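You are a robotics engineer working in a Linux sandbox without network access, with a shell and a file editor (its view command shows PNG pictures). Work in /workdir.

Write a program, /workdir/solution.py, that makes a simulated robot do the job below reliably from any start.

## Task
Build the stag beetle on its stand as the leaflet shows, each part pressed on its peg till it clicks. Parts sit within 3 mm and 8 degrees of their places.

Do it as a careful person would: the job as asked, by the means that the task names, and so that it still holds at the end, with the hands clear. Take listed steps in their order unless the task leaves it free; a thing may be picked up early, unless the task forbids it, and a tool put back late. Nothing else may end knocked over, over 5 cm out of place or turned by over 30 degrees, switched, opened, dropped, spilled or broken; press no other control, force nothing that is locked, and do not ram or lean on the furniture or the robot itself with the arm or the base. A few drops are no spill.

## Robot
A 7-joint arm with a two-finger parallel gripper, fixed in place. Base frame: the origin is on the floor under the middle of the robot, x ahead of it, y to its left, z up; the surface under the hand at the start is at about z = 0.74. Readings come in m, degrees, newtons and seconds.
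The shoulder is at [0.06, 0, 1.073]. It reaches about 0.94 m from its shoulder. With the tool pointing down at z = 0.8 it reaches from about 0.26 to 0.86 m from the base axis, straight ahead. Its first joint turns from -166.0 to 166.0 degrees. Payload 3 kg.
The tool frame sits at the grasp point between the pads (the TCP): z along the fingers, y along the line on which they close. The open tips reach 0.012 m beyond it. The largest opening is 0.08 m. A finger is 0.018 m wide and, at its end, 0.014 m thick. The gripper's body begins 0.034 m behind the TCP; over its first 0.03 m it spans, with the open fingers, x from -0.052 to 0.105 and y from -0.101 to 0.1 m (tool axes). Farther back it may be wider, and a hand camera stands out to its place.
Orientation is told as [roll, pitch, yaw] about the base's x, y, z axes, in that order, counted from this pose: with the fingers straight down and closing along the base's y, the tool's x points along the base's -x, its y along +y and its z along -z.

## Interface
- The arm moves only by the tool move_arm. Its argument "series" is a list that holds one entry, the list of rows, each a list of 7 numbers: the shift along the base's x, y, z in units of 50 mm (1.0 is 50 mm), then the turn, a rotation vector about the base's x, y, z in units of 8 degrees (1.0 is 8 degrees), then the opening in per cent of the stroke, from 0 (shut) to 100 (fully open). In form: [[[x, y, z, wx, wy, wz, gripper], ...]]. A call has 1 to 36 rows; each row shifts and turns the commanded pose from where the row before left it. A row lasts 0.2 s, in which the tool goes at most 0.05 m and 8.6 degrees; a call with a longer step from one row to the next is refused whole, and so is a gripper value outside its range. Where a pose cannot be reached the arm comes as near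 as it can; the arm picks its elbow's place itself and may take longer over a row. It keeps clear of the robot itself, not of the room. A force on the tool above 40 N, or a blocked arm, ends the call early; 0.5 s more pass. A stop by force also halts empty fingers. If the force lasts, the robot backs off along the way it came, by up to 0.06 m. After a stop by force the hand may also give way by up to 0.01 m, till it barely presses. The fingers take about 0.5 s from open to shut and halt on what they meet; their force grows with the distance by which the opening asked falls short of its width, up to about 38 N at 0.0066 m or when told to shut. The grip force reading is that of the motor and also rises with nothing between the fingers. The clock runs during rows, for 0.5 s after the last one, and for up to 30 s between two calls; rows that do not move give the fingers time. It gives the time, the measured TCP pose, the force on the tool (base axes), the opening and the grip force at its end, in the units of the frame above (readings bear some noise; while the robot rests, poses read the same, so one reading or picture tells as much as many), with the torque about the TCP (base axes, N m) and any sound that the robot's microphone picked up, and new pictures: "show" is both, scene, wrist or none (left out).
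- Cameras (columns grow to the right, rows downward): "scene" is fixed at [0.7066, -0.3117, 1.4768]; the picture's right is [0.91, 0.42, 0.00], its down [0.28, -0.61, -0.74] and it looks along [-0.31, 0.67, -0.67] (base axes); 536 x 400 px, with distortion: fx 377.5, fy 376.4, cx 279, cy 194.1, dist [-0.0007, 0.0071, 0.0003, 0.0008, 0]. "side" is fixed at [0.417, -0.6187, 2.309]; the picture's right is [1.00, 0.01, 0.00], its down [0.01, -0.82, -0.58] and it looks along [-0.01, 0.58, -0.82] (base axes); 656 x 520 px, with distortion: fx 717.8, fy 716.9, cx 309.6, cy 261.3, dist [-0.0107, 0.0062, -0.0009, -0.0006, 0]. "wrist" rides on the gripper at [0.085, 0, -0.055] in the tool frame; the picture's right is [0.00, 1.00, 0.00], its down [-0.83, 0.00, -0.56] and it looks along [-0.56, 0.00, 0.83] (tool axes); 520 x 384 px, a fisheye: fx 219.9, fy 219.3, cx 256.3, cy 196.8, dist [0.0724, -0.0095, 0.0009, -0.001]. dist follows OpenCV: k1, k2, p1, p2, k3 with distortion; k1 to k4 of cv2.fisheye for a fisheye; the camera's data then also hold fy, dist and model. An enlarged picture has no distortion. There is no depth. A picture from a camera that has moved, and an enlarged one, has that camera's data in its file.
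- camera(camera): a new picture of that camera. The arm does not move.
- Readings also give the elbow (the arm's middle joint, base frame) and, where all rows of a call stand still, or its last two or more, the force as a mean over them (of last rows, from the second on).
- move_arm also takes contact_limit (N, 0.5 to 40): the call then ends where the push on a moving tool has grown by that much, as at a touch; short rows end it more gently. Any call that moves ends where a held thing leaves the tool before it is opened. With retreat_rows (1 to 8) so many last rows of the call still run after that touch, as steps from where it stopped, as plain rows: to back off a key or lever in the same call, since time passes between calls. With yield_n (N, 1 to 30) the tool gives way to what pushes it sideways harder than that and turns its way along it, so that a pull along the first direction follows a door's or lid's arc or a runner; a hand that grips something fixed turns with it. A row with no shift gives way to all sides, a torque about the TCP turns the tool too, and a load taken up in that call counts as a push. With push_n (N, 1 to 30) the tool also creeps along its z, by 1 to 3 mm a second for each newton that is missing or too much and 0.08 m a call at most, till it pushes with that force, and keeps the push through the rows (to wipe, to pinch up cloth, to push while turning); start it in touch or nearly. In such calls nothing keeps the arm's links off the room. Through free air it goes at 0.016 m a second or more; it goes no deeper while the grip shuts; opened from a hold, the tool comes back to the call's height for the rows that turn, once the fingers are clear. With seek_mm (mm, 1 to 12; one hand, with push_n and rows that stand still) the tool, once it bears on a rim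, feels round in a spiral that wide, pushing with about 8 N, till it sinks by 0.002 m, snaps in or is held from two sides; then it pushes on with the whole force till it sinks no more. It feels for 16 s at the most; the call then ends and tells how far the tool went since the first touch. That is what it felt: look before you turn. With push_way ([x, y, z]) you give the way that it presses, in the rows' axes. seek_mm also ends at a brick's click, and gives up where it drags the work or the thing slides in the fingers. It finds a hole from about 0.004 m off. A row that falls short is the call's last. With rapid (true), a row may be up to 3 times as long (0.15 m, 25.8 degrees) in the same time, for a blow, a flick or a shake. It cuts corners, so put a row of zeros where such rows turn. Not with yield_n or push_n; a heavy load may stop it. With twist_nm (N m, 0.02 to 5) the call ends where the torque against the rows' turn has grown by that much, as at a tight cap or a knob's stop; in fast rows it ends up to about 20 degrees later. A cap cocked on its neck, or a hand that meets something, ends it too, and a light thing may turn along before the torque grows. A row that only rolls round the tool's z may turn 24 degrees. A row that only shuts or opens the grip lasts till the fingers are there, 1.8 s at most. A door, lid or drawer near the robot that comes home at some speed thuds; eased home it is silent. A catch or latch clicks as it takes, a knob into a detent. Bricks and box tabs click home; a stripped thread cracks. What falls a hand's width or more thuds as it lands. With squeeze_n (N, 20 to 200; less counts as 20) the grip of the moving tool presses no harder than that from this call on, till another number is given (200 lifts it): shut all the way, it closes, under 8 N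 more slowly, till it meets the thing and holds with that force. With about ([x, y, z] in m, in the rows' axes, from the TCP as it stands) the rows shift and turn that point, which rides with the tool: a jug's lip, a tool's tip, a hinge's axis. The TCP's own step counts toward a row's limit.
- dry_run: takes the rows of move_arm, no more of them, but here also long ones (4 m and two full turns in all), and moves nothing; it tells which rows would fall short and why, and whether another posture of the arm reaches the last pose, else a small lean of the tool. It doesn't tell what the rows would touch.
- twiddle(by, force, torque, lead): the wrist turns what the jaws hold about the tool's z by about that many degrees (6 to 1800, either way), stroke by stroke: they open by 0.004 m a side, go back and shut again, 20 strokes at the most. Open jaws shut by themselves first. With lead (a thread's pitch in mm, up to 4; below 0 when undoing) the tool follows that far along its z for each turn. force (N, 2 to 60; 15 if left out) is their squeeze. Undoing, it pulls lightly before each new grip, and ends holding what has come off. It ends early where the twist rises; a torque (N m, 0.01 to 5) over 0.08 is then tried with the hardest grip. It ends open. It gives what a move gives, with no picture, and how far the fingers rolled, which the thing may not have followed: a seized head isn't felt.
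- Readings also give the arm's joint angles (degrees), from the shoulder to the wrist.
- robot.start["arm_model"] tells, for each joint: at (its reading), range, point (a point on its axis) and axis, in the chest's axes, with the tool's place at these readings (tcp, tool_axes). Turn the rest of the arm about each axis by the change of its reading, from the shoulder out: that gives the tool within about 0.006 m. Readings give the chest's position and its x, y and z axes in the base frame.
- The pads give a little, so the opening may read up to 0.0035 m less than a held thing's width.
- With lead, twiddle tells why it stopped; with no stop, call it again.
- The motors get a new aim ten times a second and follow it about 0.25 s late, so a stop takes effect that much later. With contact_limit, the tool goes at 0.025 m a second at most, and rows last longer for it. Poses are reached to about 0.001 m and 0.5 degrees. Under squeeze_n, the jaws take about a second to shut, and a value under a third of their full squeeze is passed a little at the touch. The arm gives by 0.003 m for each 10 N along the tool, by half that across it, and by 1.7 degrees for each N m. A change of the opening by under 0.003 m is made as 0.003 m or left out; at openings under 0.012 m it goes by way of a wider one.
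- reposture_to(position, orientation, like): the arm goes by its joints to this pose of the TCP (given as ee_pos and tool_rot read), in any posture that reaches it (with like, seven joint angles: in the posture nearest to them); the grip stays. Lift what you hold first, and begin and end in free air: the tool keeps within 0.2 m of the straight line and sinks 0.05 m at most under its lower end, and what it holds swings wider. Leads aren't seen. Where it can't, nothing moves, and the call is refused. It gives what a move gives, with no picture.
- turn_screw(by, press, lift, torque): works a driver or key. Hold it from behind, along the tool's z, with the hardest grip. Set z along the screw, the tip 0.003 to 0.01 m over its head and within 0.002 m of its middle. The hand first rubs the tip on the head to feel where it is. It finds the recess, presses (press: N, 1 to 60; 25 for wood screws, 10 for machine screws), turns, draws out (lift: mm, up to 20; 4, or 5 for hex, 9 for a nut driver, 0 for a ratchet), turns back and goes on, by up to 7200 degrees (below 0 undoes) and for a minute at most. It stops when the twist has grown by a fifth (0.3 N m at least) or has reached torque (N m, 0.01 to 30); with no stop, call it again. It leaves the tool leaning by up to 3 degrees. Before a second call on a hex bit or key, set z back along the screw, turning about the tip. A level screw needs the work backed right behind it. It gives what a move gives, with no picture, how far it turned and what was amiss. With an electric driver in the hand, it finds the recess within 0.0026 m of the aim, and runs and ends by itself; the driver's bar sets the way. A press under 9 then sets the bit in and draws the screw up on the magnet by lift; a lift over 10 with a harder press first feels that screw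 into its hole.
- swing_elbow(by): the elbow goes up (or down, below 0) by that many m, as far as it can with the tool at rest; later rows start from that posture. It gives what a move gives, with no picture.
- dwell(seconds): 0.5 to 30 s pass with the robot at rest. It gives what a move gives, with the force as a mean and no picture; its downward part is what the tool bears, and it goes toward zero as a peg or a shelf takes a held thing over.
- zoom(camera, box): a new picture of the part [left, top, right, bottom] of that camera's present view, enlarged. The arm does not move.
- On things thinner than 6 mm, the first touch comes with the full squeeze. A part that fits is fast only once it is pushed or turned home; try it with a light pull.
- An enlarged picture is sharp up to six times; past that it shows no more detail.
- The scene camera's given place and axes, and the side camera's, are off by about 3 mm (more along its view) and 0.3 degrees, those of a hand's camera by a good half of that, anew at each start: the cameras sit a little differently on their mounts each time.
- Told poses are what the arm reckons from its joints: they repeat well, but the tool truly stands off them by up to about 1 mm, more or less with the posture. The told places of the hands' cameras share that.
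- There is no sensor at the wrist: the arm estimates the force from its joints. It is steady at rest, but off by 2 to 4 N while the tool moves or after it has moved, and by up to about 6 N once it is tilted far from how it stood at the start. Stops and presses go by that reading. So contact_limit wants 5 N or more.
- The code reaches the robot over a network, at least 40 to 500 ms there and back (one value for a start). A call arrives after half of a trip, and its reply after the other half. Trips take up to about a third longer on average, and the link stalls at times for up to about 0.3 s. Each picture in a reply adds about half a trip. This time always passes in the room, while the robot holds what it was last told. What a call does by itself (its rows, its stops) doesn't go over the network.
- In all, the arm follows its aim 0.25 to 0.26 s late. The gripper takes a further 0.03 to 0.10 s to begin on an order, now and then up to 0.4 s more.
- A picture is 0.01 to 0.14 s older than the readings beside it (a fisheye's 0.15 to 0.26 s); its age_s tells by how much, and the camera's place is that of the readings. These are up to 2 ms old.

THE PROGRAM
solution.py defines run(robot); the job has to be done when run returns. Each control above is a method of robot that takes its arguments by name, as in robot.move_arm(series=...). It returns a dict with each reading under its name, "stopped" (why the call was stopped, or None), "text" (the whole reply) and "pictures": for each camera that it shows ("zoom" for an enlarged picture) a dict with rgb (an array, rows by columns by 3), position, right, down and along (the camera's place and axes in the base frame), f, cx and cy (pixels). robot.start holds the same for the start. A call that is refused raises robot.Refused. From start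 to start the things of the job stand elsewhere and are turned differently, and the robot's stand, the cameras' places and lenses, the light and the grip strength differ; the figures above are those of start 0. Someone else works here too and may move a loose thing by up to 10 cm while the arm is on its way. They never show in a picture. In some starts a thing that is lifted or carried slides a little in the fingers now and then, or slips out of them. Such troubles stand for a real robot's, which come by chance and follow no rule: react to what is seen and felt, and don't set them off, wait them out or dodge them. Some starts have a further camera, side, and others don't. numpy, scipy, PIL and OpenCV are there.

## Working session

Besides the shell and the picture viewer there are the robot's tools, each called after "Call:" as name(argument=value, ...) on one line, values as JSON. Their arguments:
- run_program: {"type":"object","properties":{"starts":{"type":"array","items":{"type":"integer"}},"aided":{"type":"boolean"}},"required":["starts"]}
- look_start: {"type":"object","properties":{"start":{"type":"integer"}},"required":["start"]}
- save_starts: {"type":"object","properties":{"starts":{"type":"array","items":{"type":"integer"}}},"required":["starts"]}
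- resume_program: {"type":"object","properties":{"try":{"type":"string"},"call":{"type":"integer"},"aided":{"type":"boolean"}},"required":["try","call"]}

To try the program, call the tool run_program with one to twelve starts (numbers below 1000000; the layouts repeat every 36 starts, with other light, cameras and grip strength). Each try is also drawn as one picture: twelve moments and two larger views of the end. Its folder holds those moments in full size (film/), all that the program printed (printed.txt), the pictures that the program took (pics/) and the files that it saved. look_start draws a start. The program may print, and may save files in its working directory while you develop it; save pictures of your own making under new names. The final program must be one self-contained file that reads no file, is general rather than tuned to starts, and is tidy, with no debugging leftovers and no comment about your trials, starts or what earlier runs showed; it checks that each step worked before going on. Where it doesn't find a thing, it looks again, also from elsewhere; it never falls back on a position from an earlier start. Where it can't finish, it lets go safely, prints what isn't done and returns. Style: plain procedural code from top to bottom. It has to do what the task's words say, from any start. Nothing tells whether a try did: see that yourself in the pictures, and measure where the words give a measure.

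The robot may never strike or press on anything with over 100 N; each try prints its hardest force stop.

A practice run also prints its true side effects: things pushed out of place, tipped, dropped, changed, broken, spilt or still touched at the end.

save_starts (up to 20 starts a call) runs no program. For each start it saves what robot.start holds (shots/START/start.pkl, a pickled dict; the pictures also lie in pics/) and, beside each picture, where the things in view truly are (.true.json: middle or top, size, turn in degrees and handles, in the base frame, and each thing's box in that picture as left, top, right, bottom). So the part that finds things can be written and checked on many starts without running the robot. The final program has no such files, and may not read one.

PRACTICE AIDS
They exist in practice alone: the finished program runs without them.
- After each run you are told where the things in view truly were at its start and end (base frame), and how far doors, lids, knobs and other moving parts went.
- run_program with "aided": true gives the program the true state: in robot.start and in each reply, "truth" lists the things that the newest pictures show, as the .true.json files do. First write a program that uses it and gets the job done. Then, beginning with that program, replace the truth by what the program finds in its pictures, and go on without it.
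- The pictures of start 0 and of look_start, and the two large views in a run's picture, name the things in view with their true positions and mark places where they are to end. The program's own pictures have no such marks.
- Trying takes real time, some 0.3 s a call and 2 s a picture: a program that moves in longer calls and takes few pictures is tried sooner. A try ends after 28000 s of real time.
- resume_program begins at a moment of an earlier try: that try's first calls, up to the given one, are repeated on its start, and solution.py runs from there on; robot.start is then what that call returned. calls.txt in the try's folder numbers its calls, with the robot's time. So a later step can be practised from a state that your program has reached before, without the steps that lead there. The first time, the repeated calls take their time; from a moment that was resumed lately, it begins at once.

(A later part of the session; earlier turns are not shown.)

View /workdir/v/m0.png

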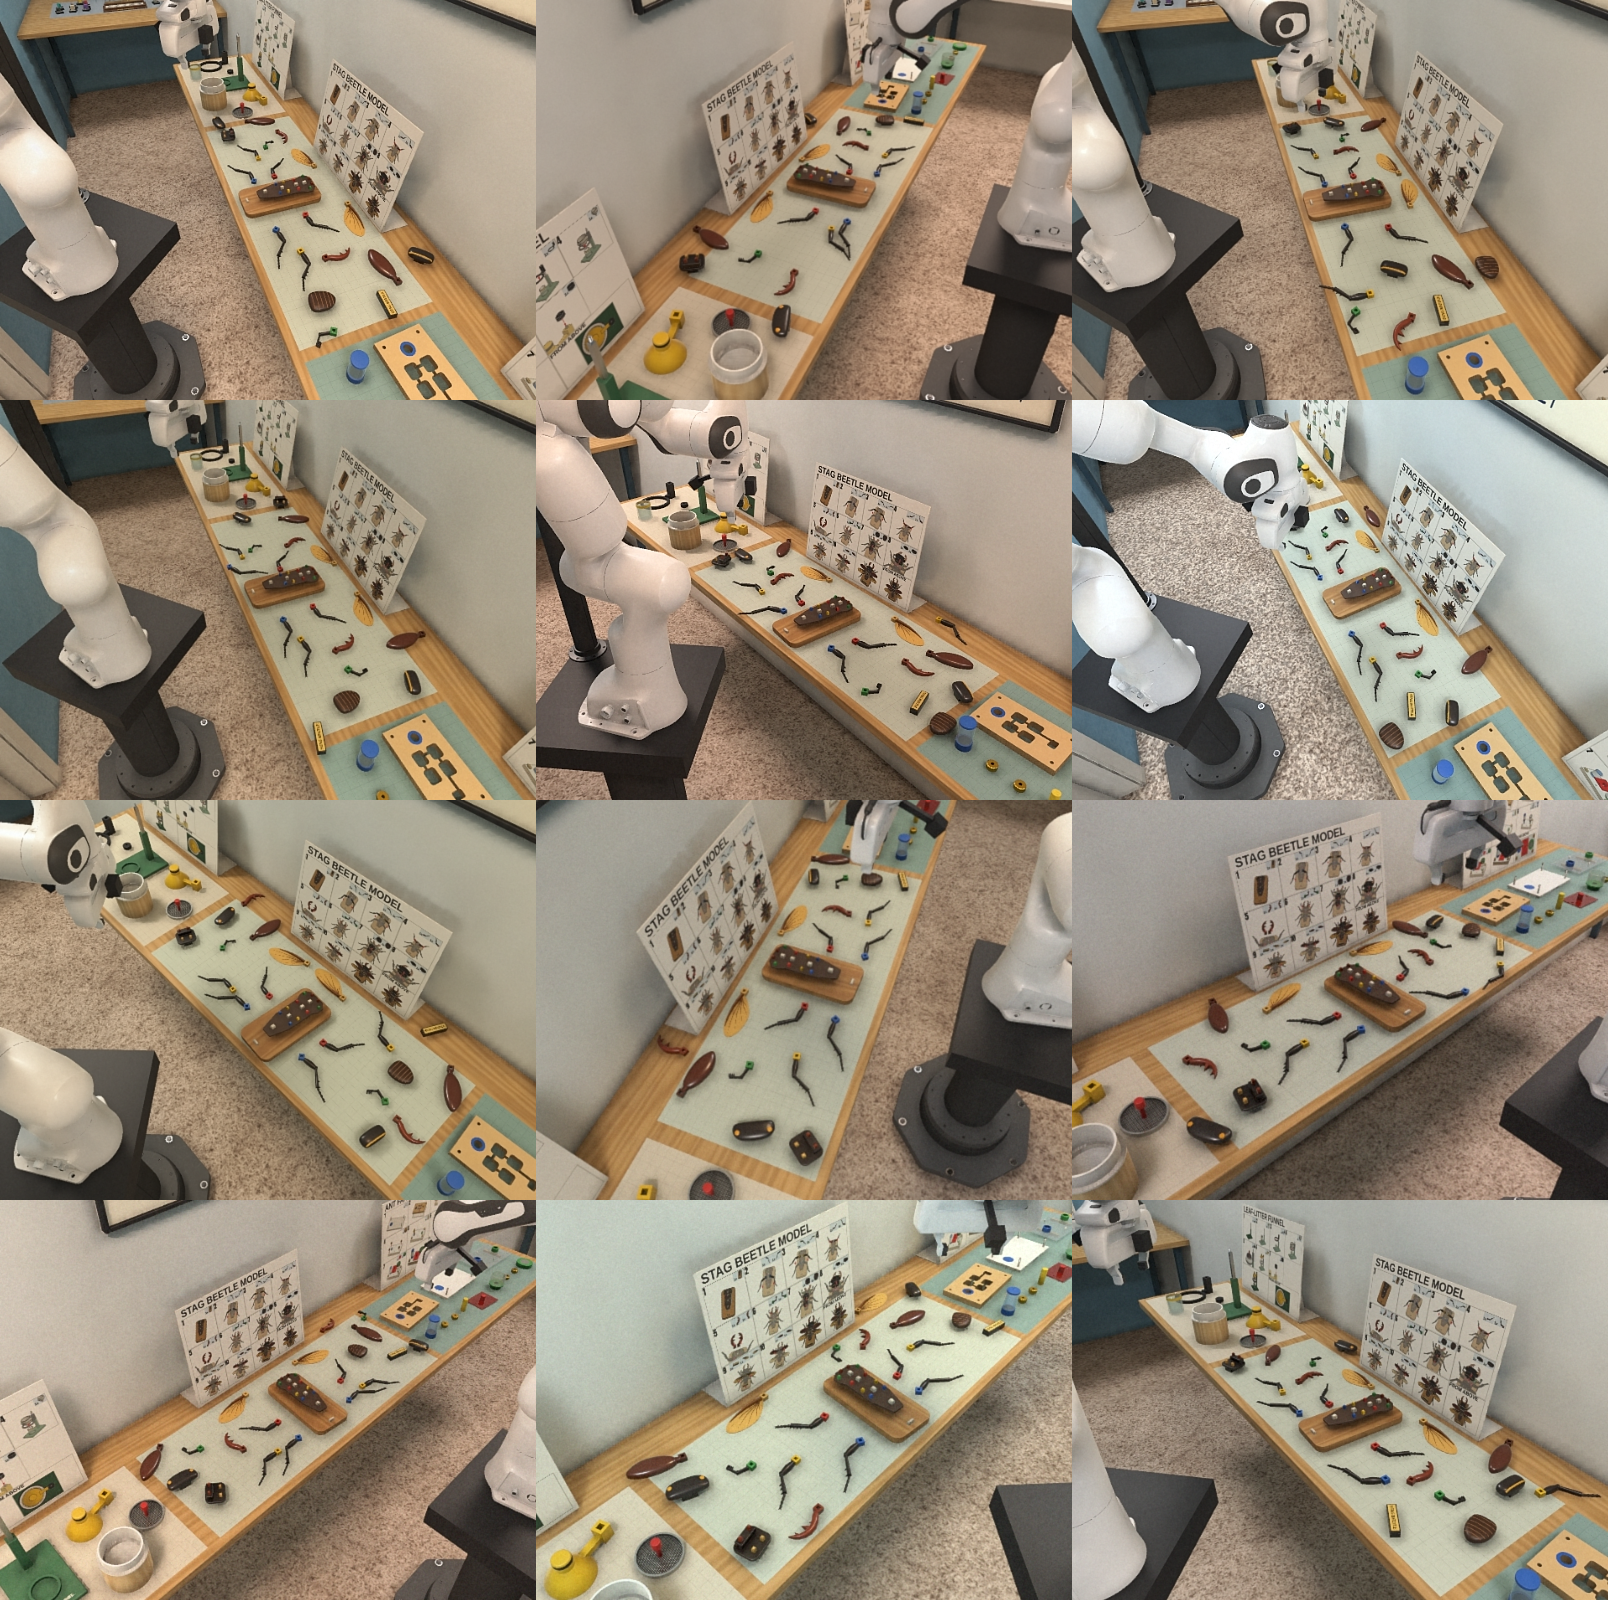

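```bash
cd /workdir; cat > base.py <<'E'
import numpy as np, cv2, pickle
from scipy.spatial.transform import Rotation as Rot
R0=np.diag([-1.,1,-1])
S={}
def rz(a): return Rot.from_euler('z',a,degrees=True).as_matrix()
def rmat(rpy): return Rot.from_euler('xyz',rpy,degrees=True).as_matrix()@R0
def init(robot):
    S['r']=robot; S['p']=np.array(robot.start['ee_pos']); S['R']=rmat(robot.start['tool_rot']); S['g']=robot.start['grip_width']/0.08*100; S['last']=robot.start; S['log']=[]
def go(p=None,R=None,g=None,step=0.04,show=None,hold=0,**kw):
    p=S['p'] if p is None else np.array(p,float); R=S['R'] if R is None else R; g=S['g'] if g is None else g
    d=p-S['p']; w=Rot.from_matrix(R@S['R'].T).as_rotvec(degrees=True)
    n=int(max(1,np.ceil(np.linalg.norm(d)/step),np.ceil(np.linalg.norm(w)/8)))
    rows=[list(d/n/0.05)+list(w/n/8)+[g]]*n+[[0]*6+[g]]*hold
    rows=[[float(x) for x in r] for r in rows]
    while rows:
        k=dict(kw)
        if show and len(rows)<=36: k['show']=show
        r=S['r'].move_arm(series=[rows[:36]],**k); rows=rows[36:]
        if r['stopped']: print('STOP',r['text']); break
    S['p']=p;S['R']=R;S['g']=g;S['last']=r
    return r
def proj(c,P):
    P=np.asarray(P,float)-c['position']; x,y,z=P@c['right'],P@c['down'],P@c['along']
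    if c.get('model')=='fisheye':
        r=np.hypot(x,y)+1e-12; t=np.arctan2(r,z); k=c['dist']; td=t*(1+k[0]*t**2+k[1]*t**4+k[2]*t**6+k[3]*t**8)
        return np.stack([c['cx']+c['f']*td*x/r,c['cy']+c['fy']*td*y/r],-1)
    return np.stack([c['cx']+c['f']*x/z,c['cy']+c.get('fy',c['f'])*y/z],-1)
def wcam():
    c=dict(S['r'].start['pictures']['wrist']); R=rmat(S['last']['tool_rot'])
    c['position']=np.array(S['last']['ee_pos'])+R@[0.085,0,-0.055]; c['right']=R@[0,1,0]; c['down']=R@[-0.8265,0,-0.5629]; c['along']=R@[-0.5629,0,0.8265]
    return c
def zoom_at(P,half,tag):
    u,v=proj(wcam(),P)
    r=S['r'].zoom(camera='wrist',box=[int(max(0,u-half)),int(max(0,v-half*.75)),int(min(520,u+half)),int(min(384,v+half*.75))])
    S['log'].append((tag,r)); return r
def save():
    pickle.dump(S['log'],open('log.pkl','wb'))
E
cat > ex1.py <<'E'
def run(robot):
    init(robot)
    T={t['name']:t for t in robot.start['truth']}
    print(T.keys())
    st=T['beetle stand']; c=np.array(st['centre']); a=st['yaw']+90
    F=rz(a); fw=F[:,0]; lf=F[:,1]
    r=go(c+[0,0,0.2]-0.05*fw,rz(a)@R0,show='wrist'); S['log'].append(('a',r))
    print(r['text'])
    # leaflet
    Rl=rz(a)@Rot.from_euler('y',-35,degrees=True).as_matrix()@R0
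    r=go(c+[0,0,0.2]+0.0*fw,Rl,show='wrist'); S['log'].append(('b',r))
    print(r['text'])
    r=robot.zoom(camera='wrist',box=[130,60,390,255]); S['log'].append(('z',r)); print(r['text']); print({k:(v if k!='rgb' else v.shape) for k,v in r['pictures']['zoom'].items()})
    r=robot.zoom(camera='wrist',box=[216,160,303,224]); S['log'].append(('z',r)); print(r['text']); print({k:(v if k!='rgb' else v.shape) for k,v in r['pictures']['zoom'].items()})
    r=robot.zoom(camera='wrist',box=[16,160,116,260]); S['log'].append(('z',r)); print(r['text']); print({k:(v if k!='rgb' else v.shape) for k,v in r['pictures']['zoom'].items()})
    r=go(c+[0,0,0.1]+0.05*fw,rz(a)@R0,show='wrist'); S['log'].append(('a',r))
    zoom_at(c+[0,0,0.02]+0.03*fw,120,'st')
    zoom_at(c+[0,0,0.02]+0.03*fw,60,'st')
    print([t['name'] for t in S['log'][-1][1]['truth']])
    save()
E
cat base.py ex1.py > solution.py
```

```text
(no output)
```

Call:
run_program(starts=[7], aided=true)

```text
start 7: the program crashed; ended at 0 s after 1 calls; force stops 0; side effects: none; picture: runs/004_start7/film.png
truly, at the start (base frame, m): beetle stand middle [0.507, 0.122, 0.762], turned -91.0 degrees; beetle abdomen middle [0.469, -0.246, 0.751], turned -75.0 degrees; beetle thorax middle [0.374, 0.509, 0.759], turned 143.0 degrees; neck shield middle [0.622, -0.198, 0.754], turned 113.0 degrees; beetle head middle [0.476, 0.513, 0.752], turned 27.0 degrees; name plate middle [0.387, -0.27, 0.747], turned 114.0 degrees; left front leg middle [0.518, 0.253, 0.746], turned -82.0 degrees; left middle leg middle [0.429, 0.379, 0.746], turned -80.0 degrees; left hind leg middle [0.39, 0.275, 0.746], turned -120.0 degrees; left jaw middle [0.719, 0.408, 0.746], turned -104.0 degrees; left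 feeler middle [0.556, 0.406, 0.746], turned -78.0 degrees; left wing middle [0.621, 0.281, 0.745], turned -93.0 degrees; left wing case middle [0.632, 0.444, 0.748], turned 87.0 degrees; right front leg middle [0.527, 0.0, 0.746], turned -90.0 degrees; right middle leg middle [0.42, -0.133, 0.746], turned -77.0 degrees; right hind leg middle [0.39, -0.025, 0.746], turned -51.0 degrees
truly, at the end (base frame, m): beetle stand middle [0.507, 0.122, 0.762], turned -91.0 degrees; beetle abdomen middle [0.469, -0.246, 0.751], turned -75.0 degrees; beetle thorax middle [0.374, 0.509, 0.759], turned 143.0 degrees; neck shield middle [0.622, -0.198, 0.754], turned 113.0 degrees; beetle head middle [0.476, 0.513, 0.752], turned 27.0 degrees; name plate middle [0.387, -0.27, 0.747], turned 114.0 degrees; left front leg middle [0.518, 0.253, 0.746], turned -82.0 degrees; left middle leg middle [0.429, 0.379, 0.746], turned -80.0 degrees; left hind leg middle [0.39, 0.275, 0.746], turned -120.0 degrees; left jaw middle [0.719, 0.408, 0.746], turned -104.0 degrees; left feeler middle [0.556, 0.406, 0.746], turned -78.0 degrees; left wing middle [0.621, 0.281, 0.745], turned -93.0 degrees; left wing case middle [0.632, 0.444, 0.748], turned 87.0 degrees; right front leg middle [0.527, 0.0, 0.746], turned -90.0 degrees; right middle leg middle [0.42, -0.133, 0.746], turned -77.0 degrees; right hind leg middle [0.39, -0.025, 0.746], turned -51.0 degrees
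dict_keys(['beetle stand', 'beetle abdomen', 'beetle thorax', 'neck shield', 'beetle head', 'name plate', 'left front leg', 'left middle leg', 'left hind leg', 'left jaw', 'left feeler', 'left wing', 'left wing case', 'right front leg', 'right middle leg', 'right hind leg'])
Traceback (most recent call last):
  File "solution.py", line 44, in run
    r=go(c+[0,0,0.2]-0.05*fw,rz(a)@R0,show='wrist'); S['log'].append(('a',r))
  File "solution.py", line 18, in go
    r=S['r'].move_arm(series=[rows[:36]],**k); rows=rows[36:]
Refused: 100.125 is not a number from 0 to 100
```

```bash
cd /workdir; sed -i "s|S\['g'\]=robot.start\['grip_width'\]/0.08\*100|S['g']=min(100,max(0,robot.start['grip_width']/0.08*100))|" base.py; cat base.py ex1.py > solution.py
```

```text
(no output)
```

Call:
run_program(starts=[7], aided=true)

```text
start 7: the program ran to its end; ended at 7 s after 8 calls; force stops 0; side effects: none; picture: runs/005_start7/film.png
truly, at the start (base frame, m): beetle stand middle [0.507, 0.122, 0.762], turned -91.0 degrees; beetle abdomen middle [0.469, -0.246, 0.751], turned -75.0 degrees; beetle thorax middle [0.374, 0.509, 0.759], turned 143.0 degrees; neck shield middle [0.622, -0.198, 0.754], turned 113.0 degrees; beetle head middle [0.476, 0.513, 0.752], turned 27.0 degrees; name plate middle [0.387, -0.27, 0.747], turned 114.0 degrees; left front leg middle [0.518, 0.253, 0.746], turned -82.0 degrees; left middle leg middle [0.429, 0.379, 0.746], turned -80.0 degrees; left hind leg middle [0.39, 0.275, 0.746], turned -120.0 degrees; left jaw middle [0.719, 0.408, 0.746], turned -104.0 degrees; left feeler middle [0.556, 0.406, 0.746], turned -78.0 degrees; left wing middle [0.621, 0.281, 0.745], turned -93.0 degrees; left wing case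 middle [0.632, 0.444, 0.748], turned 87.0 degrees; right front leg middle [0.527, 0.0, 0.746], turned -90.0 degrees; right middle leg middle [0.42, -0.133, 0.746], turned -77.0 degrees; right hind leg middle [0.39, -0.025, 0.746], turned -51.0 degrees
truly, at the end (base frame, m): beetle stand middle [0.507, 0.122, 0.762], turned -91.0 degrees; beetle abdomen middle [0.469, -0.246, 0.751], turned -75.0 degrees; beetle thorax middle [0.374, 0.509, 0.759], turned 143.0 degrees; neck shield middle [0.622, -0.198, 0.754], turned 113.0 degrees; beetle head middle [0.476, 0.513, 0.752], turned 27.0 degrees; name plate middle [0.387, -0.27, 0.747], turned 114.0 degrees; left front leg middle [0.518, 0.253, 0.746], turned -82.0 degrees; left middle leg middle [0.429, 0.379, 0.746], turned -80.0 degrees; left hind leg middle [0.39, 0.275, 0.746], turned -120.0 degrees; left jaw middle [0.719, 0.408, 0.746], turned -104.0 degrees; left feeler middle [0.556, 0.406, 0.746], turned -78.0 degrees; left wing middle [0.621, 0.281, 0.745], turned -93.0 degrees; left wing case middle [0.632, 0.444, 0.748], turned 87.0 degrees; right front leg middle [0.527, 0.0, 0.746], turned -90.0 degrees; right middle leg middle [0.42, -0.133, 0.746], turned -77.0 degrees; right hind leg middle [0.39, -0.025, 0.746], turned -51.0 degrees
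dict_keys(['beetle stand', 'beetle abdomen', 'beetle thorax', 'neck shield', 'beetle head', 'name plate', 'left front leg', 'left middle leg', 'left hind leg', 'left jaw', 'left feeler', 'left wing', 'left wing case', 'right front leg', 'right middle leg', 'right hind leg'])
t: 1.4
ee_pos: [0.457, 0.1234, 0.9619]
tool_rot: [0.0, 0.1, -1.0]
wrist_force: [0.9, -1.5, -1.6]
torque: [-0.04, 0.11, 0.06]
grip_width: 0.0801
grasp_force: 0.2
joint angles: [13.4, -13.0, 4.0, 150.9, 1.4, 42.2, 17.3]
elbow: [0.068, 0.0081, 1.3991]
joints allow a turn about the tool's z of: [110.0, -270.0]
chest position: [-0.0001, 0.0001, 1.0729]
chest axes: [[1.0, 0.0, -0.0001], [0.0, 1.0, 0.0], [0.0001, 0.0, 1.0]]
t: 3.5
ee_pos: [0.5068, 0.1217, 0.9624]
tool_rot: [-0.2, -35.0, -0.9]
wrist_force: [-1.3, -0.4, -1.9]
torque: [-0.06, -0.14, -0.13]
grip_width: 0.0801
grasp_force: 0.0
joint angles: [-41.9, -13.1, 48.4, 155.8, -65.3, -4.4, 76.3]
elbow: [0.088, 0.058, 1.3929]
joints allow a turn about the tool's z of: [160.0, -290.0]
chest position: [-0.0001, -0.0, 1.0729]
chest axes: [[1.0, 0.0, -0.0001], [0.0, 1.0, 0.0001], [0.0001, -0.0001, 1.0]]
1.60 times; it has an f, cx and cy of its own
{'position': array([0.4061, 0.1227, 0.9585]), 'right': array([0.0166, 0.9999, 0.    ]), 'down': array([ 0.3554, -0.0059,  0.9347]), 'along': array([ 0.9346, -0.0155, -0.3554]), 'f': 350.8, 'cx': 250.5, 'cy': 345.3, 'age_s': 0.217, 'rgb': (520, 520, 3)}
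5.87 times; it has an f, cx and cy of its own
{'position': array([0.4059, 0.1229, 0.9585]), 'right': array([ 1.650e-02,  9.999e-01, -2.000e-04]), 'down': array([ 0.3556, -0.0057,  0.9346]), 'along': array([ 0.9346, -0.0155, -0.3556]), 'f': 1290.6, 'cx': 240.2, 'cy': 289.1, 'age_s': 0.22, 'rgb': (520, 520, 3)}
2.37 times; it has an f, cx and cy of its own
{'position': array([0.406 , 0.1228, 0.9585]), 'right': array([ 1.680e-02,  9.998e-01, -5.000e-04]), 'down': array([ 0.3555, -0.0055,  0.9346]), 'along': array([ 0.9346, -0.0159, -0.3555]), 'f': 521.2, 'cx': 893.5, 'cy': 208.8, 'age_s': 0.225, 'rgb': (520, 520, 3)}
['beetle stand', 'beetle abdomen', 'beetle thorax', 'neck shield', 'beetle head', 'name plate', 'left front leg', 'left middle leg', 'left hind leg', 'left jaw', 'left feeler', 'left wing', 'left wing case', 'right front leg', 'right middle leg', 'right hind leg']
```

```bash
cd /workdir; ls -R runs/005_start7; cat runs/005_start7/calls.txt; cat > mont.py <<'E'
import sys,cv2,numpy as np
def mont(ims,cols,out,scale=1):
    ims=[cv2.resize(i,None,fx=scale,fy=scale,interpolation=cv2.INTER_AREA if scale<1 else cv2.INTER_CUBIC) if scale!=1 else i for i in ims]
    h=max(i.shape[0] for i in ims); w=max(i.shape[1] for i in ims)
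    rows=(len(ims)+cols-1)//cols
    M=np.zeros((rows*h,cols*w,3),np.uint8)
    for k,i in enumerate(ims):
        if i.ndim==2: i=np.dstack([i]*3)
        M[k//cols*h:k//cols*h+i.shape[0],k%cols*w:k%cols*w+i.shape[1]]=i
    cv2.imwrite(out,M)
if __name__=='__main__':
    mont([cv2.imread(f) for f in sys.argv[4:]],int(sys.argv[2]),sys.argv[1],float(sys.argv[3]))
E
python3 mont.py v/a.png 3 1 $(ls runs/005_start7/pics/*.png | grep -v 000_)
```

```text
runs/005_start7:
calls.txt
film
film.png
log.pkl
pics
printed.txt
solution.py

runs/005_start7/film:
00_0s.png
01_0s.png
02_0s.png
03_6s.png
04_6s.png
05_6s.png
06_6s.png
07_6s.png
08_6s.png
09_7s.png
10_7s.png
11_7s.png

runs/005_start7/pics:
000_scene.json
000_scene.png
000_side.json
000_side.png
000_wrist.json
000_wrist.png
001_wrist.json
001_wrist.png
002_wrist.json
002_wrist.png
003_zoom.json
003_zoom.png
004_zoom.json
004_zoom.png
005_zoom.json
005_zoom.png
006_wrist.json
006_wrist.png
008_zoom.json
008_zoom.png
009_zoom.json
009_zoom.png
1 1.4 s move_arm
2 3.5 s move_arm
3 3.8 s zoom
4 4.0 s zoom
5 4.4 s zoom
6 6.2 s move_arm
7 6.5 s zoom
8 6.8 s zoom
```

View /workdir/v/a.png

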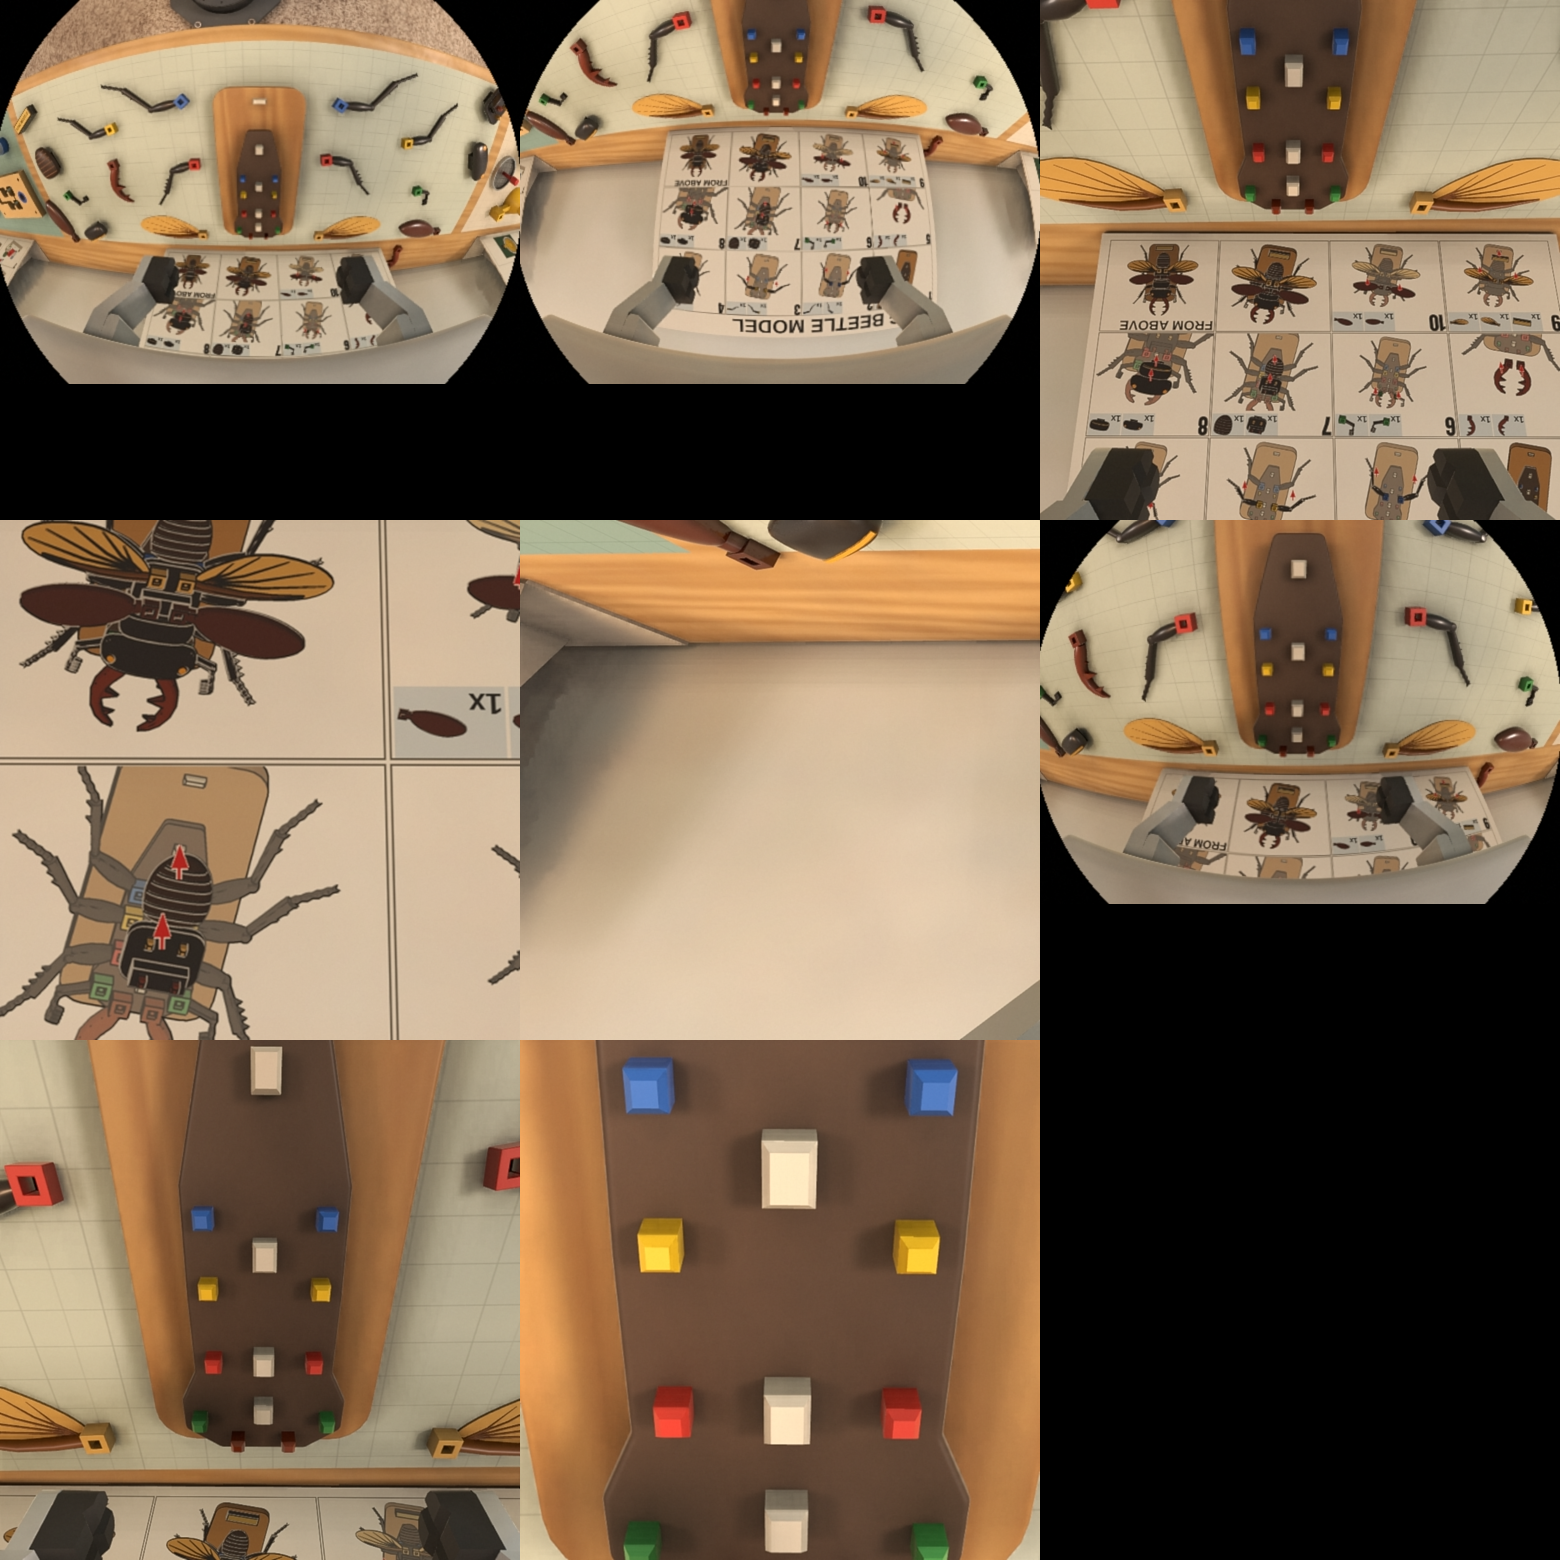

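```bash
cd /workdir; cat > ex1.py <<'E'
def run(robot):
    init(robot)
    T={t['name']:t for t in robot.start['truth']}
    st=T['beetle stand']; c=np.array(st['centre']); a=st['yaw']+90
    F=rz(a); fw=F[:,0]; lf=F[:,1]
    Rl=rz(a)@Rot.from_euler('y',-35,degrees=True).as_matrix()@R0
    r=go(c+[0,0,0.2]+0.0*fw,Rl,show='wrist'); S['log'].append(('b',r))
    for v in (158,215):
        for u in (180,246,314,372):
            r=robot.zoom(camera='wrist',box=[u-43,v-43,u+43,v+43]); S['log'].append(('z',r))
    r=go(c+[0,0,0.28]+0.0*fw,Rl,show='wrist'); S['log'].append(('b',r))
    for u in (175,240,310,372):
        r=robot.zoom(camera='wrist',box=[u-43,215-43,u+43,215+43]); S['log'].append(('z',r))
    save()
E
cat base.py ex1.py > solution.py
```

```text
(no output)
```

Call:
run_program(starts=[7], aided=true)

```text
start 7: the program ran to its end; ended at 8 s after 14 calls; force stops 0; side effects: none; picture: runs/006_start7/film.png
truly, at the start (base frame, m): beetle stand middle [0.507, 0.122, 0.762], turned -91.0 degrees; beetle abdomen middle [0.469, -0.246, 0.751], turned -75.0 degrees; beetle thorax middle [0.374, 0.509, 0.759], turned 143.0 degrees; neck shield middle [0.622, -0.198, 0.754], turned 113.0 degrees; beetle head middle [0.476, 0.513, 0.752], turned 27.0 degrees; name plate middle [0.387, -0.27, 0.747], turned 114.0 degrees; left front leg middle [0.518, 0.253, 0.746], turned -82.0 degrees; left middle leg middle [0.429, 0.379, 0.746], turned -80.0 degrees; left hind leg middle [0.39, 0.275, 0.746], turned -120.0 degrees; left jaw middle [0.719, 0.408, 0.746], turned -104.0 degrees; left feeler middle [0.556, 0.406, 0.746], turned -78.0 degrees; left wing middle [0.621, 0.281, 0.745], turned -93.0 degrees; left wing case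 middle [0.632, 0.444, 0.748], turned 87.0 degrees; right front leg middle [0.527, 0.0, 0.746], turned -90.0 degrees; right middle leg middle [0.42, -0.133, 0.746], turned -77.0 degrees; right hind leg middle [0.39, -0.025, 0.746], turned -51.0 degrees
truly, at the end (base frame, m): beetle stand middle [0.507, 0.122, 0.762], turned -91.0 degrees; beetle abdomen middle [0.469, -0.246, 0.751], turned -75.0 degrees; beetle thorax middle [0.374, 0.509, 0.759], turned 143.0 degrees; neck shield middle [0.622, -0.198, 0.754], turned 113.0 degrees; beetle head middle [0.476, 0.513, 0.752], turned 27.0 degrees; name plate middle [0.387, -0.27, 0.747], turned 114.0 degrees; left front leg middle [0.518, 0.253, 0.746], turned -82.0 degrees; left middle leg middle [0.429, 0.379, 0.746], turned -80.0 degrees; left hind leg middle [0.39, 0.275, 0.746], turned -120.0 degrees; left jaw middle [0.719, 0.408, 0.746], turned -104.0 degrees; left feeler middle [0.556, 0.406, 0.746], turned -78.0 degrees; left wing middle [0.621, 0.281, 0.745], turned -93.0 degrees; left wing case middle [0.632, 0.444, 0.748], turned 87.0 degrees; right front leg middle [0.527, 0.0, 0.746], turned -90.0 degrees; right middle leg middle [0.42, -0.133, 0.746], turned -77.0 degrees; right hind leg middle [0.39, -0.025, 0.746], turned -51.0 degrees
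```

```bash
cd /workdir; python3 - <<'E'
import glob,cv2
from mont import mont
d=sorted(glob.glob('runs/*_start7'))[-1]
f=sorted(glob.glob(d+'/pics/*zoom.png'));print(f)
im=[cv2.imread(x)[::-1,::-1] for x in f]
im=im[::-1]
mont(im[:6],3,'v/a.png',1.2);mont(im[6:],3,'v/b.png',1.2)
E
```

```text
['runs/006_start7/pics/002_zoom.png', 'runs/006_start7/pics/003_zoom.png', 'runs/006_start7/pics/004_zoom.png', 'runs/006_start7/pics/005_zoom.png', 'runs/006_start7/pics/006_zoom.png', 'runs/006_start7/pics/007_zoom.png', 'runs/006_start7/pics/008_zoom.png', 'runs/006_start7/pics/009_zoom.png', 'runs/006_start7/pics/012_zoom.png', 'runs/006_start7/pics/013_zoom.png', 'runs/006_start7/pics/014_zoom.png', 'runs/006_start7/pics/015_zoom.png']
```

View /workdir/v/a.png

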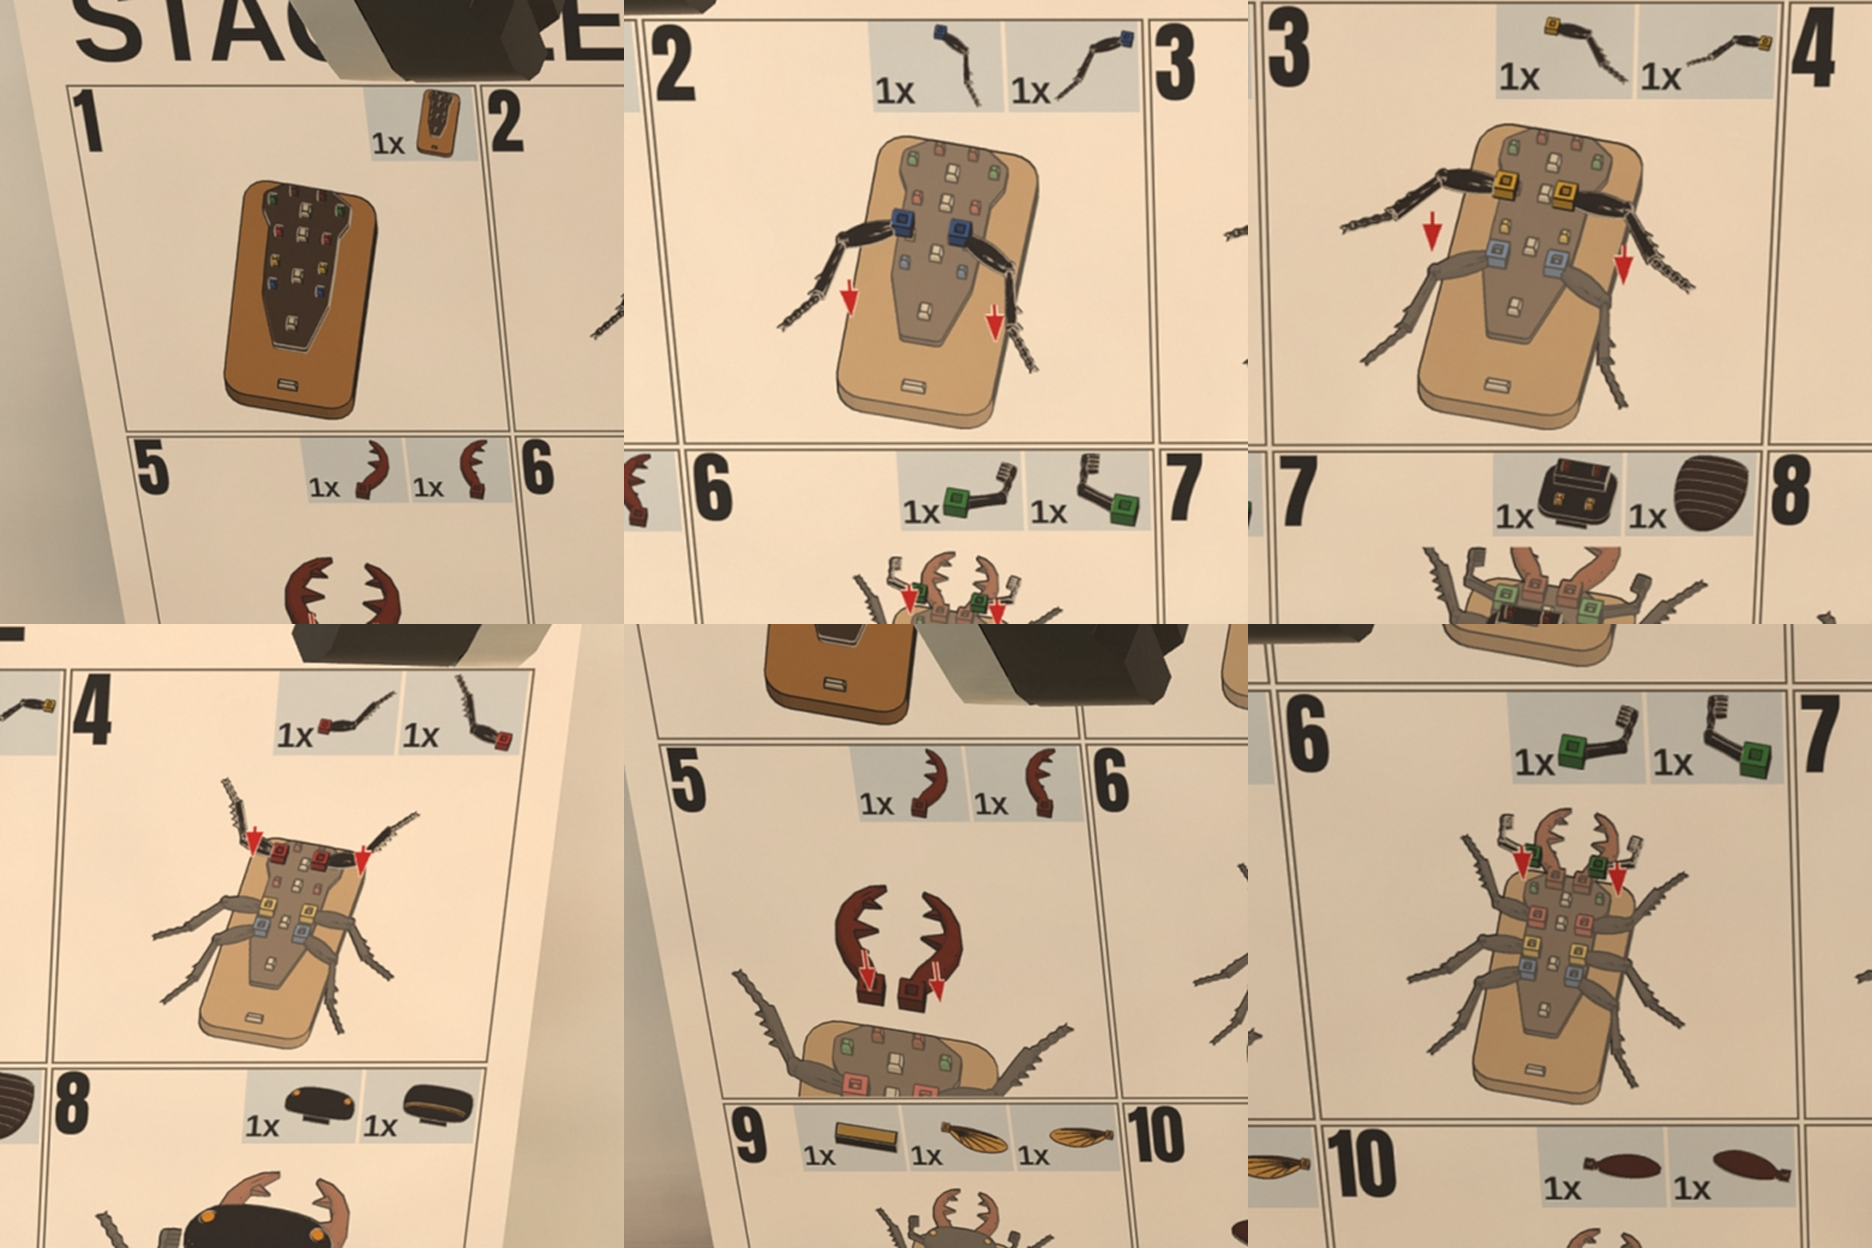

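View /workdir/v/b.png

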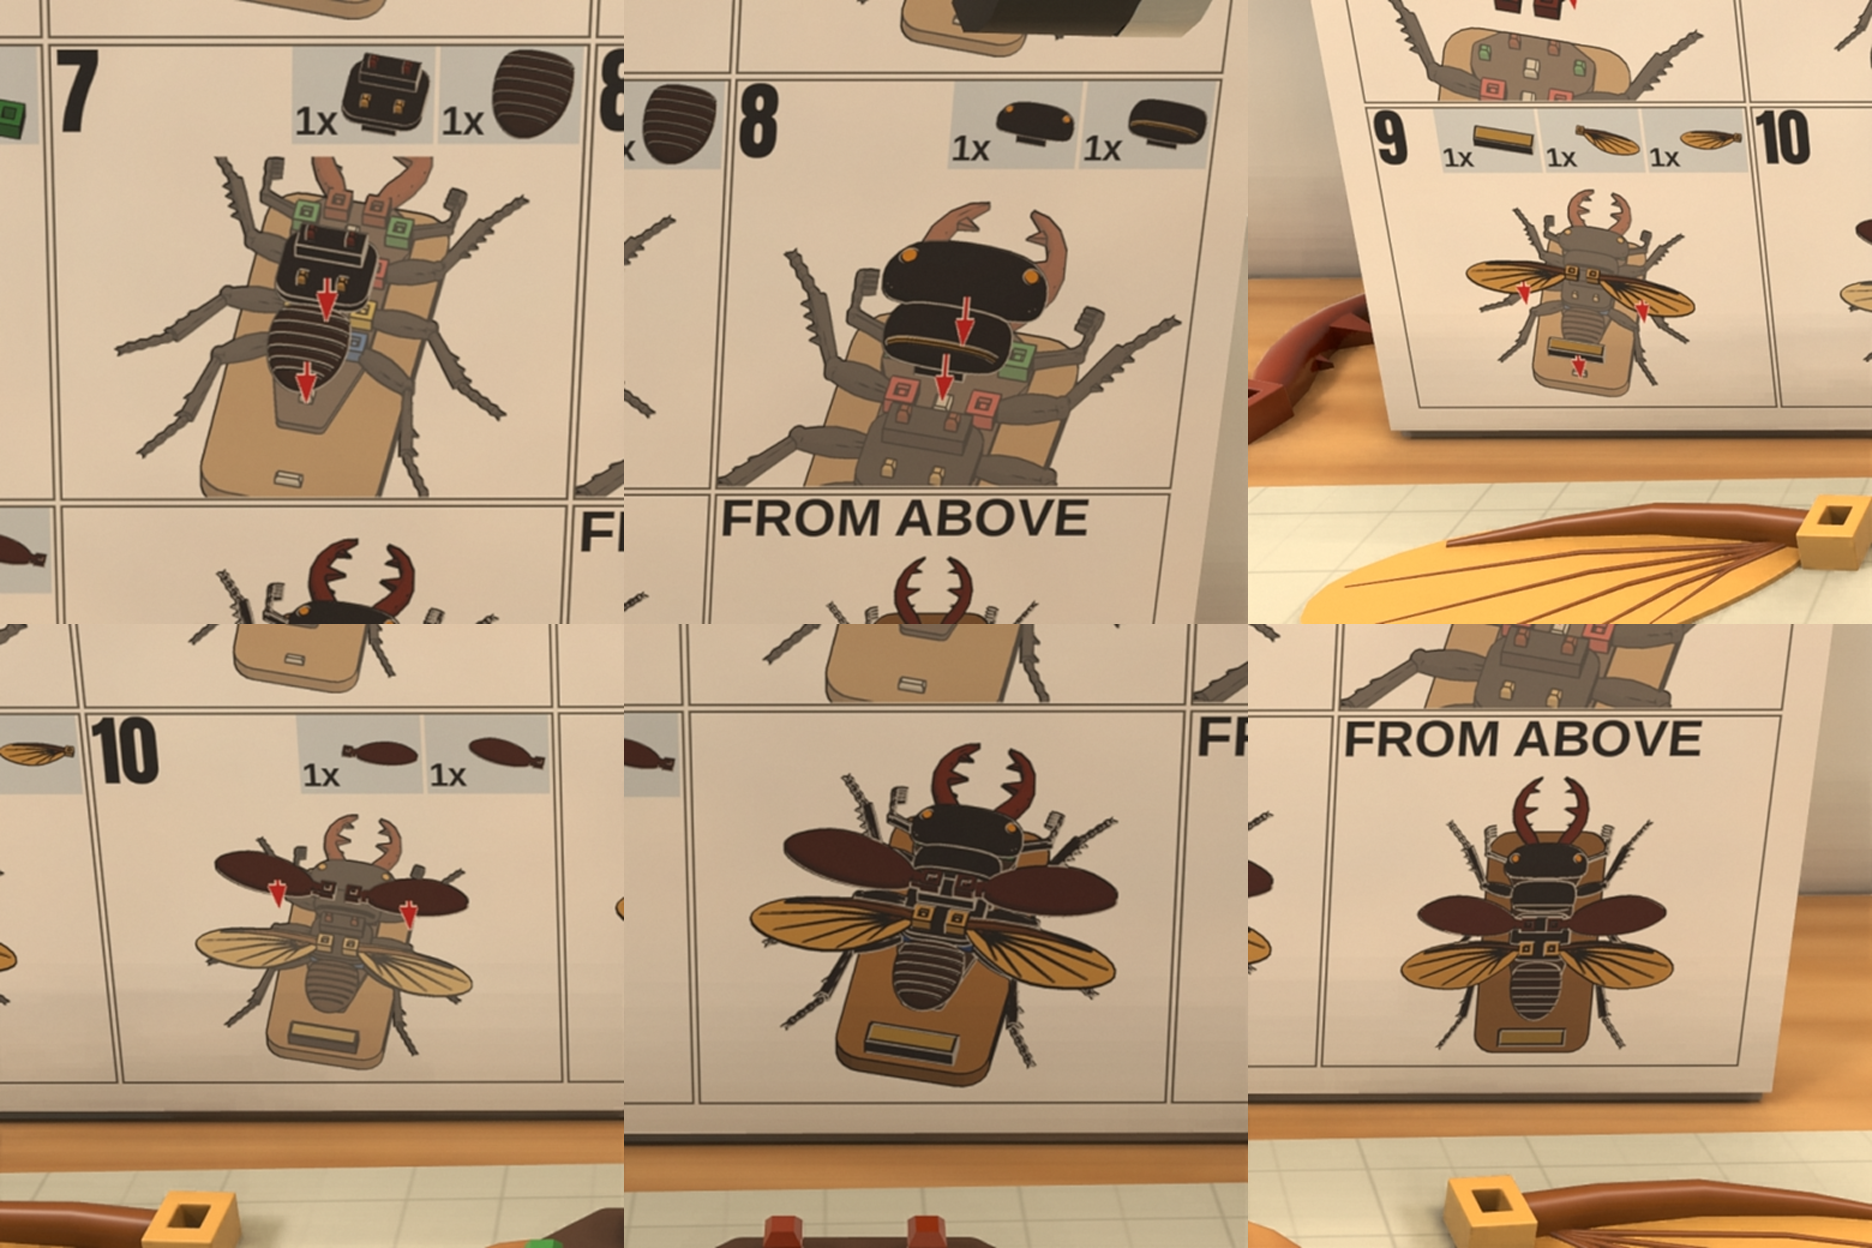

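```bash
cd /workdir; pip list 2>/dev/null | head -50; cat > ex1.py <<'E'
def view(P,yaw,pitch,dist,half,tag,g=None):
    # camera axis pitched 'pitch' degrees from straight down, heading yaw
    R=rz(yaw)@Rot.from_euler('y',34.25-pitch,degrees=True).as_matrix()@R0
    al=R@[-0.5629,0,0.8265]
    p=np.array(P)-al*dist-R@[0.085,0,-0.055]
    go(p,R,hold=2)
    r=S['r'].zoom(camera='wrist',box=[256-half,197-half,256+half,197+half]); S['log'].append((tag,r,S['last']))
def run(robot):
    init(robot)
    T={t['name']:t for t in robot.start['truth']}
    st=T['beetle stand']; c=np.array(st['centre']); a=st['yaw']+90
    for yaw in (0,60,-60):
        for dx in (-0.06,0.0,0.06):
            view(c+[dx,0,0.015],yaw,34,0.2,55,'stand')
    for dx in (-0.06,0.0,0.06):
        view(c+[dx,0,0.015],0,5,0.2,55,'stand')
    for n in ['right front leg','right hind leg','right middle leg','beetle abdomen','name plate','neck shield','left wing','left feeler','left wing case','left jaw','beetle head','beetle thorax']:
        c=np.array(T[n]['centre']); half=int(max(44,max(T[n]['size'])*1.25/0.2*220/2))
        b=np.degrees(np.arctan2(c[1],c[0])); far=c[0]>0.6
        view(c,0,5 if not far else 25,0.2,half,n)
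        view(c,0,45,0.2,half,n)
        view(c,45 if far else 70,40,0.2,half,n)
        view(c,-45 if far else -70,40,0.2,half,n)
        go(S['p']+[0,0,0.03],R0)
    save()
E
cat base.py ex1.py > solution.py
```

```text
(no output)
```

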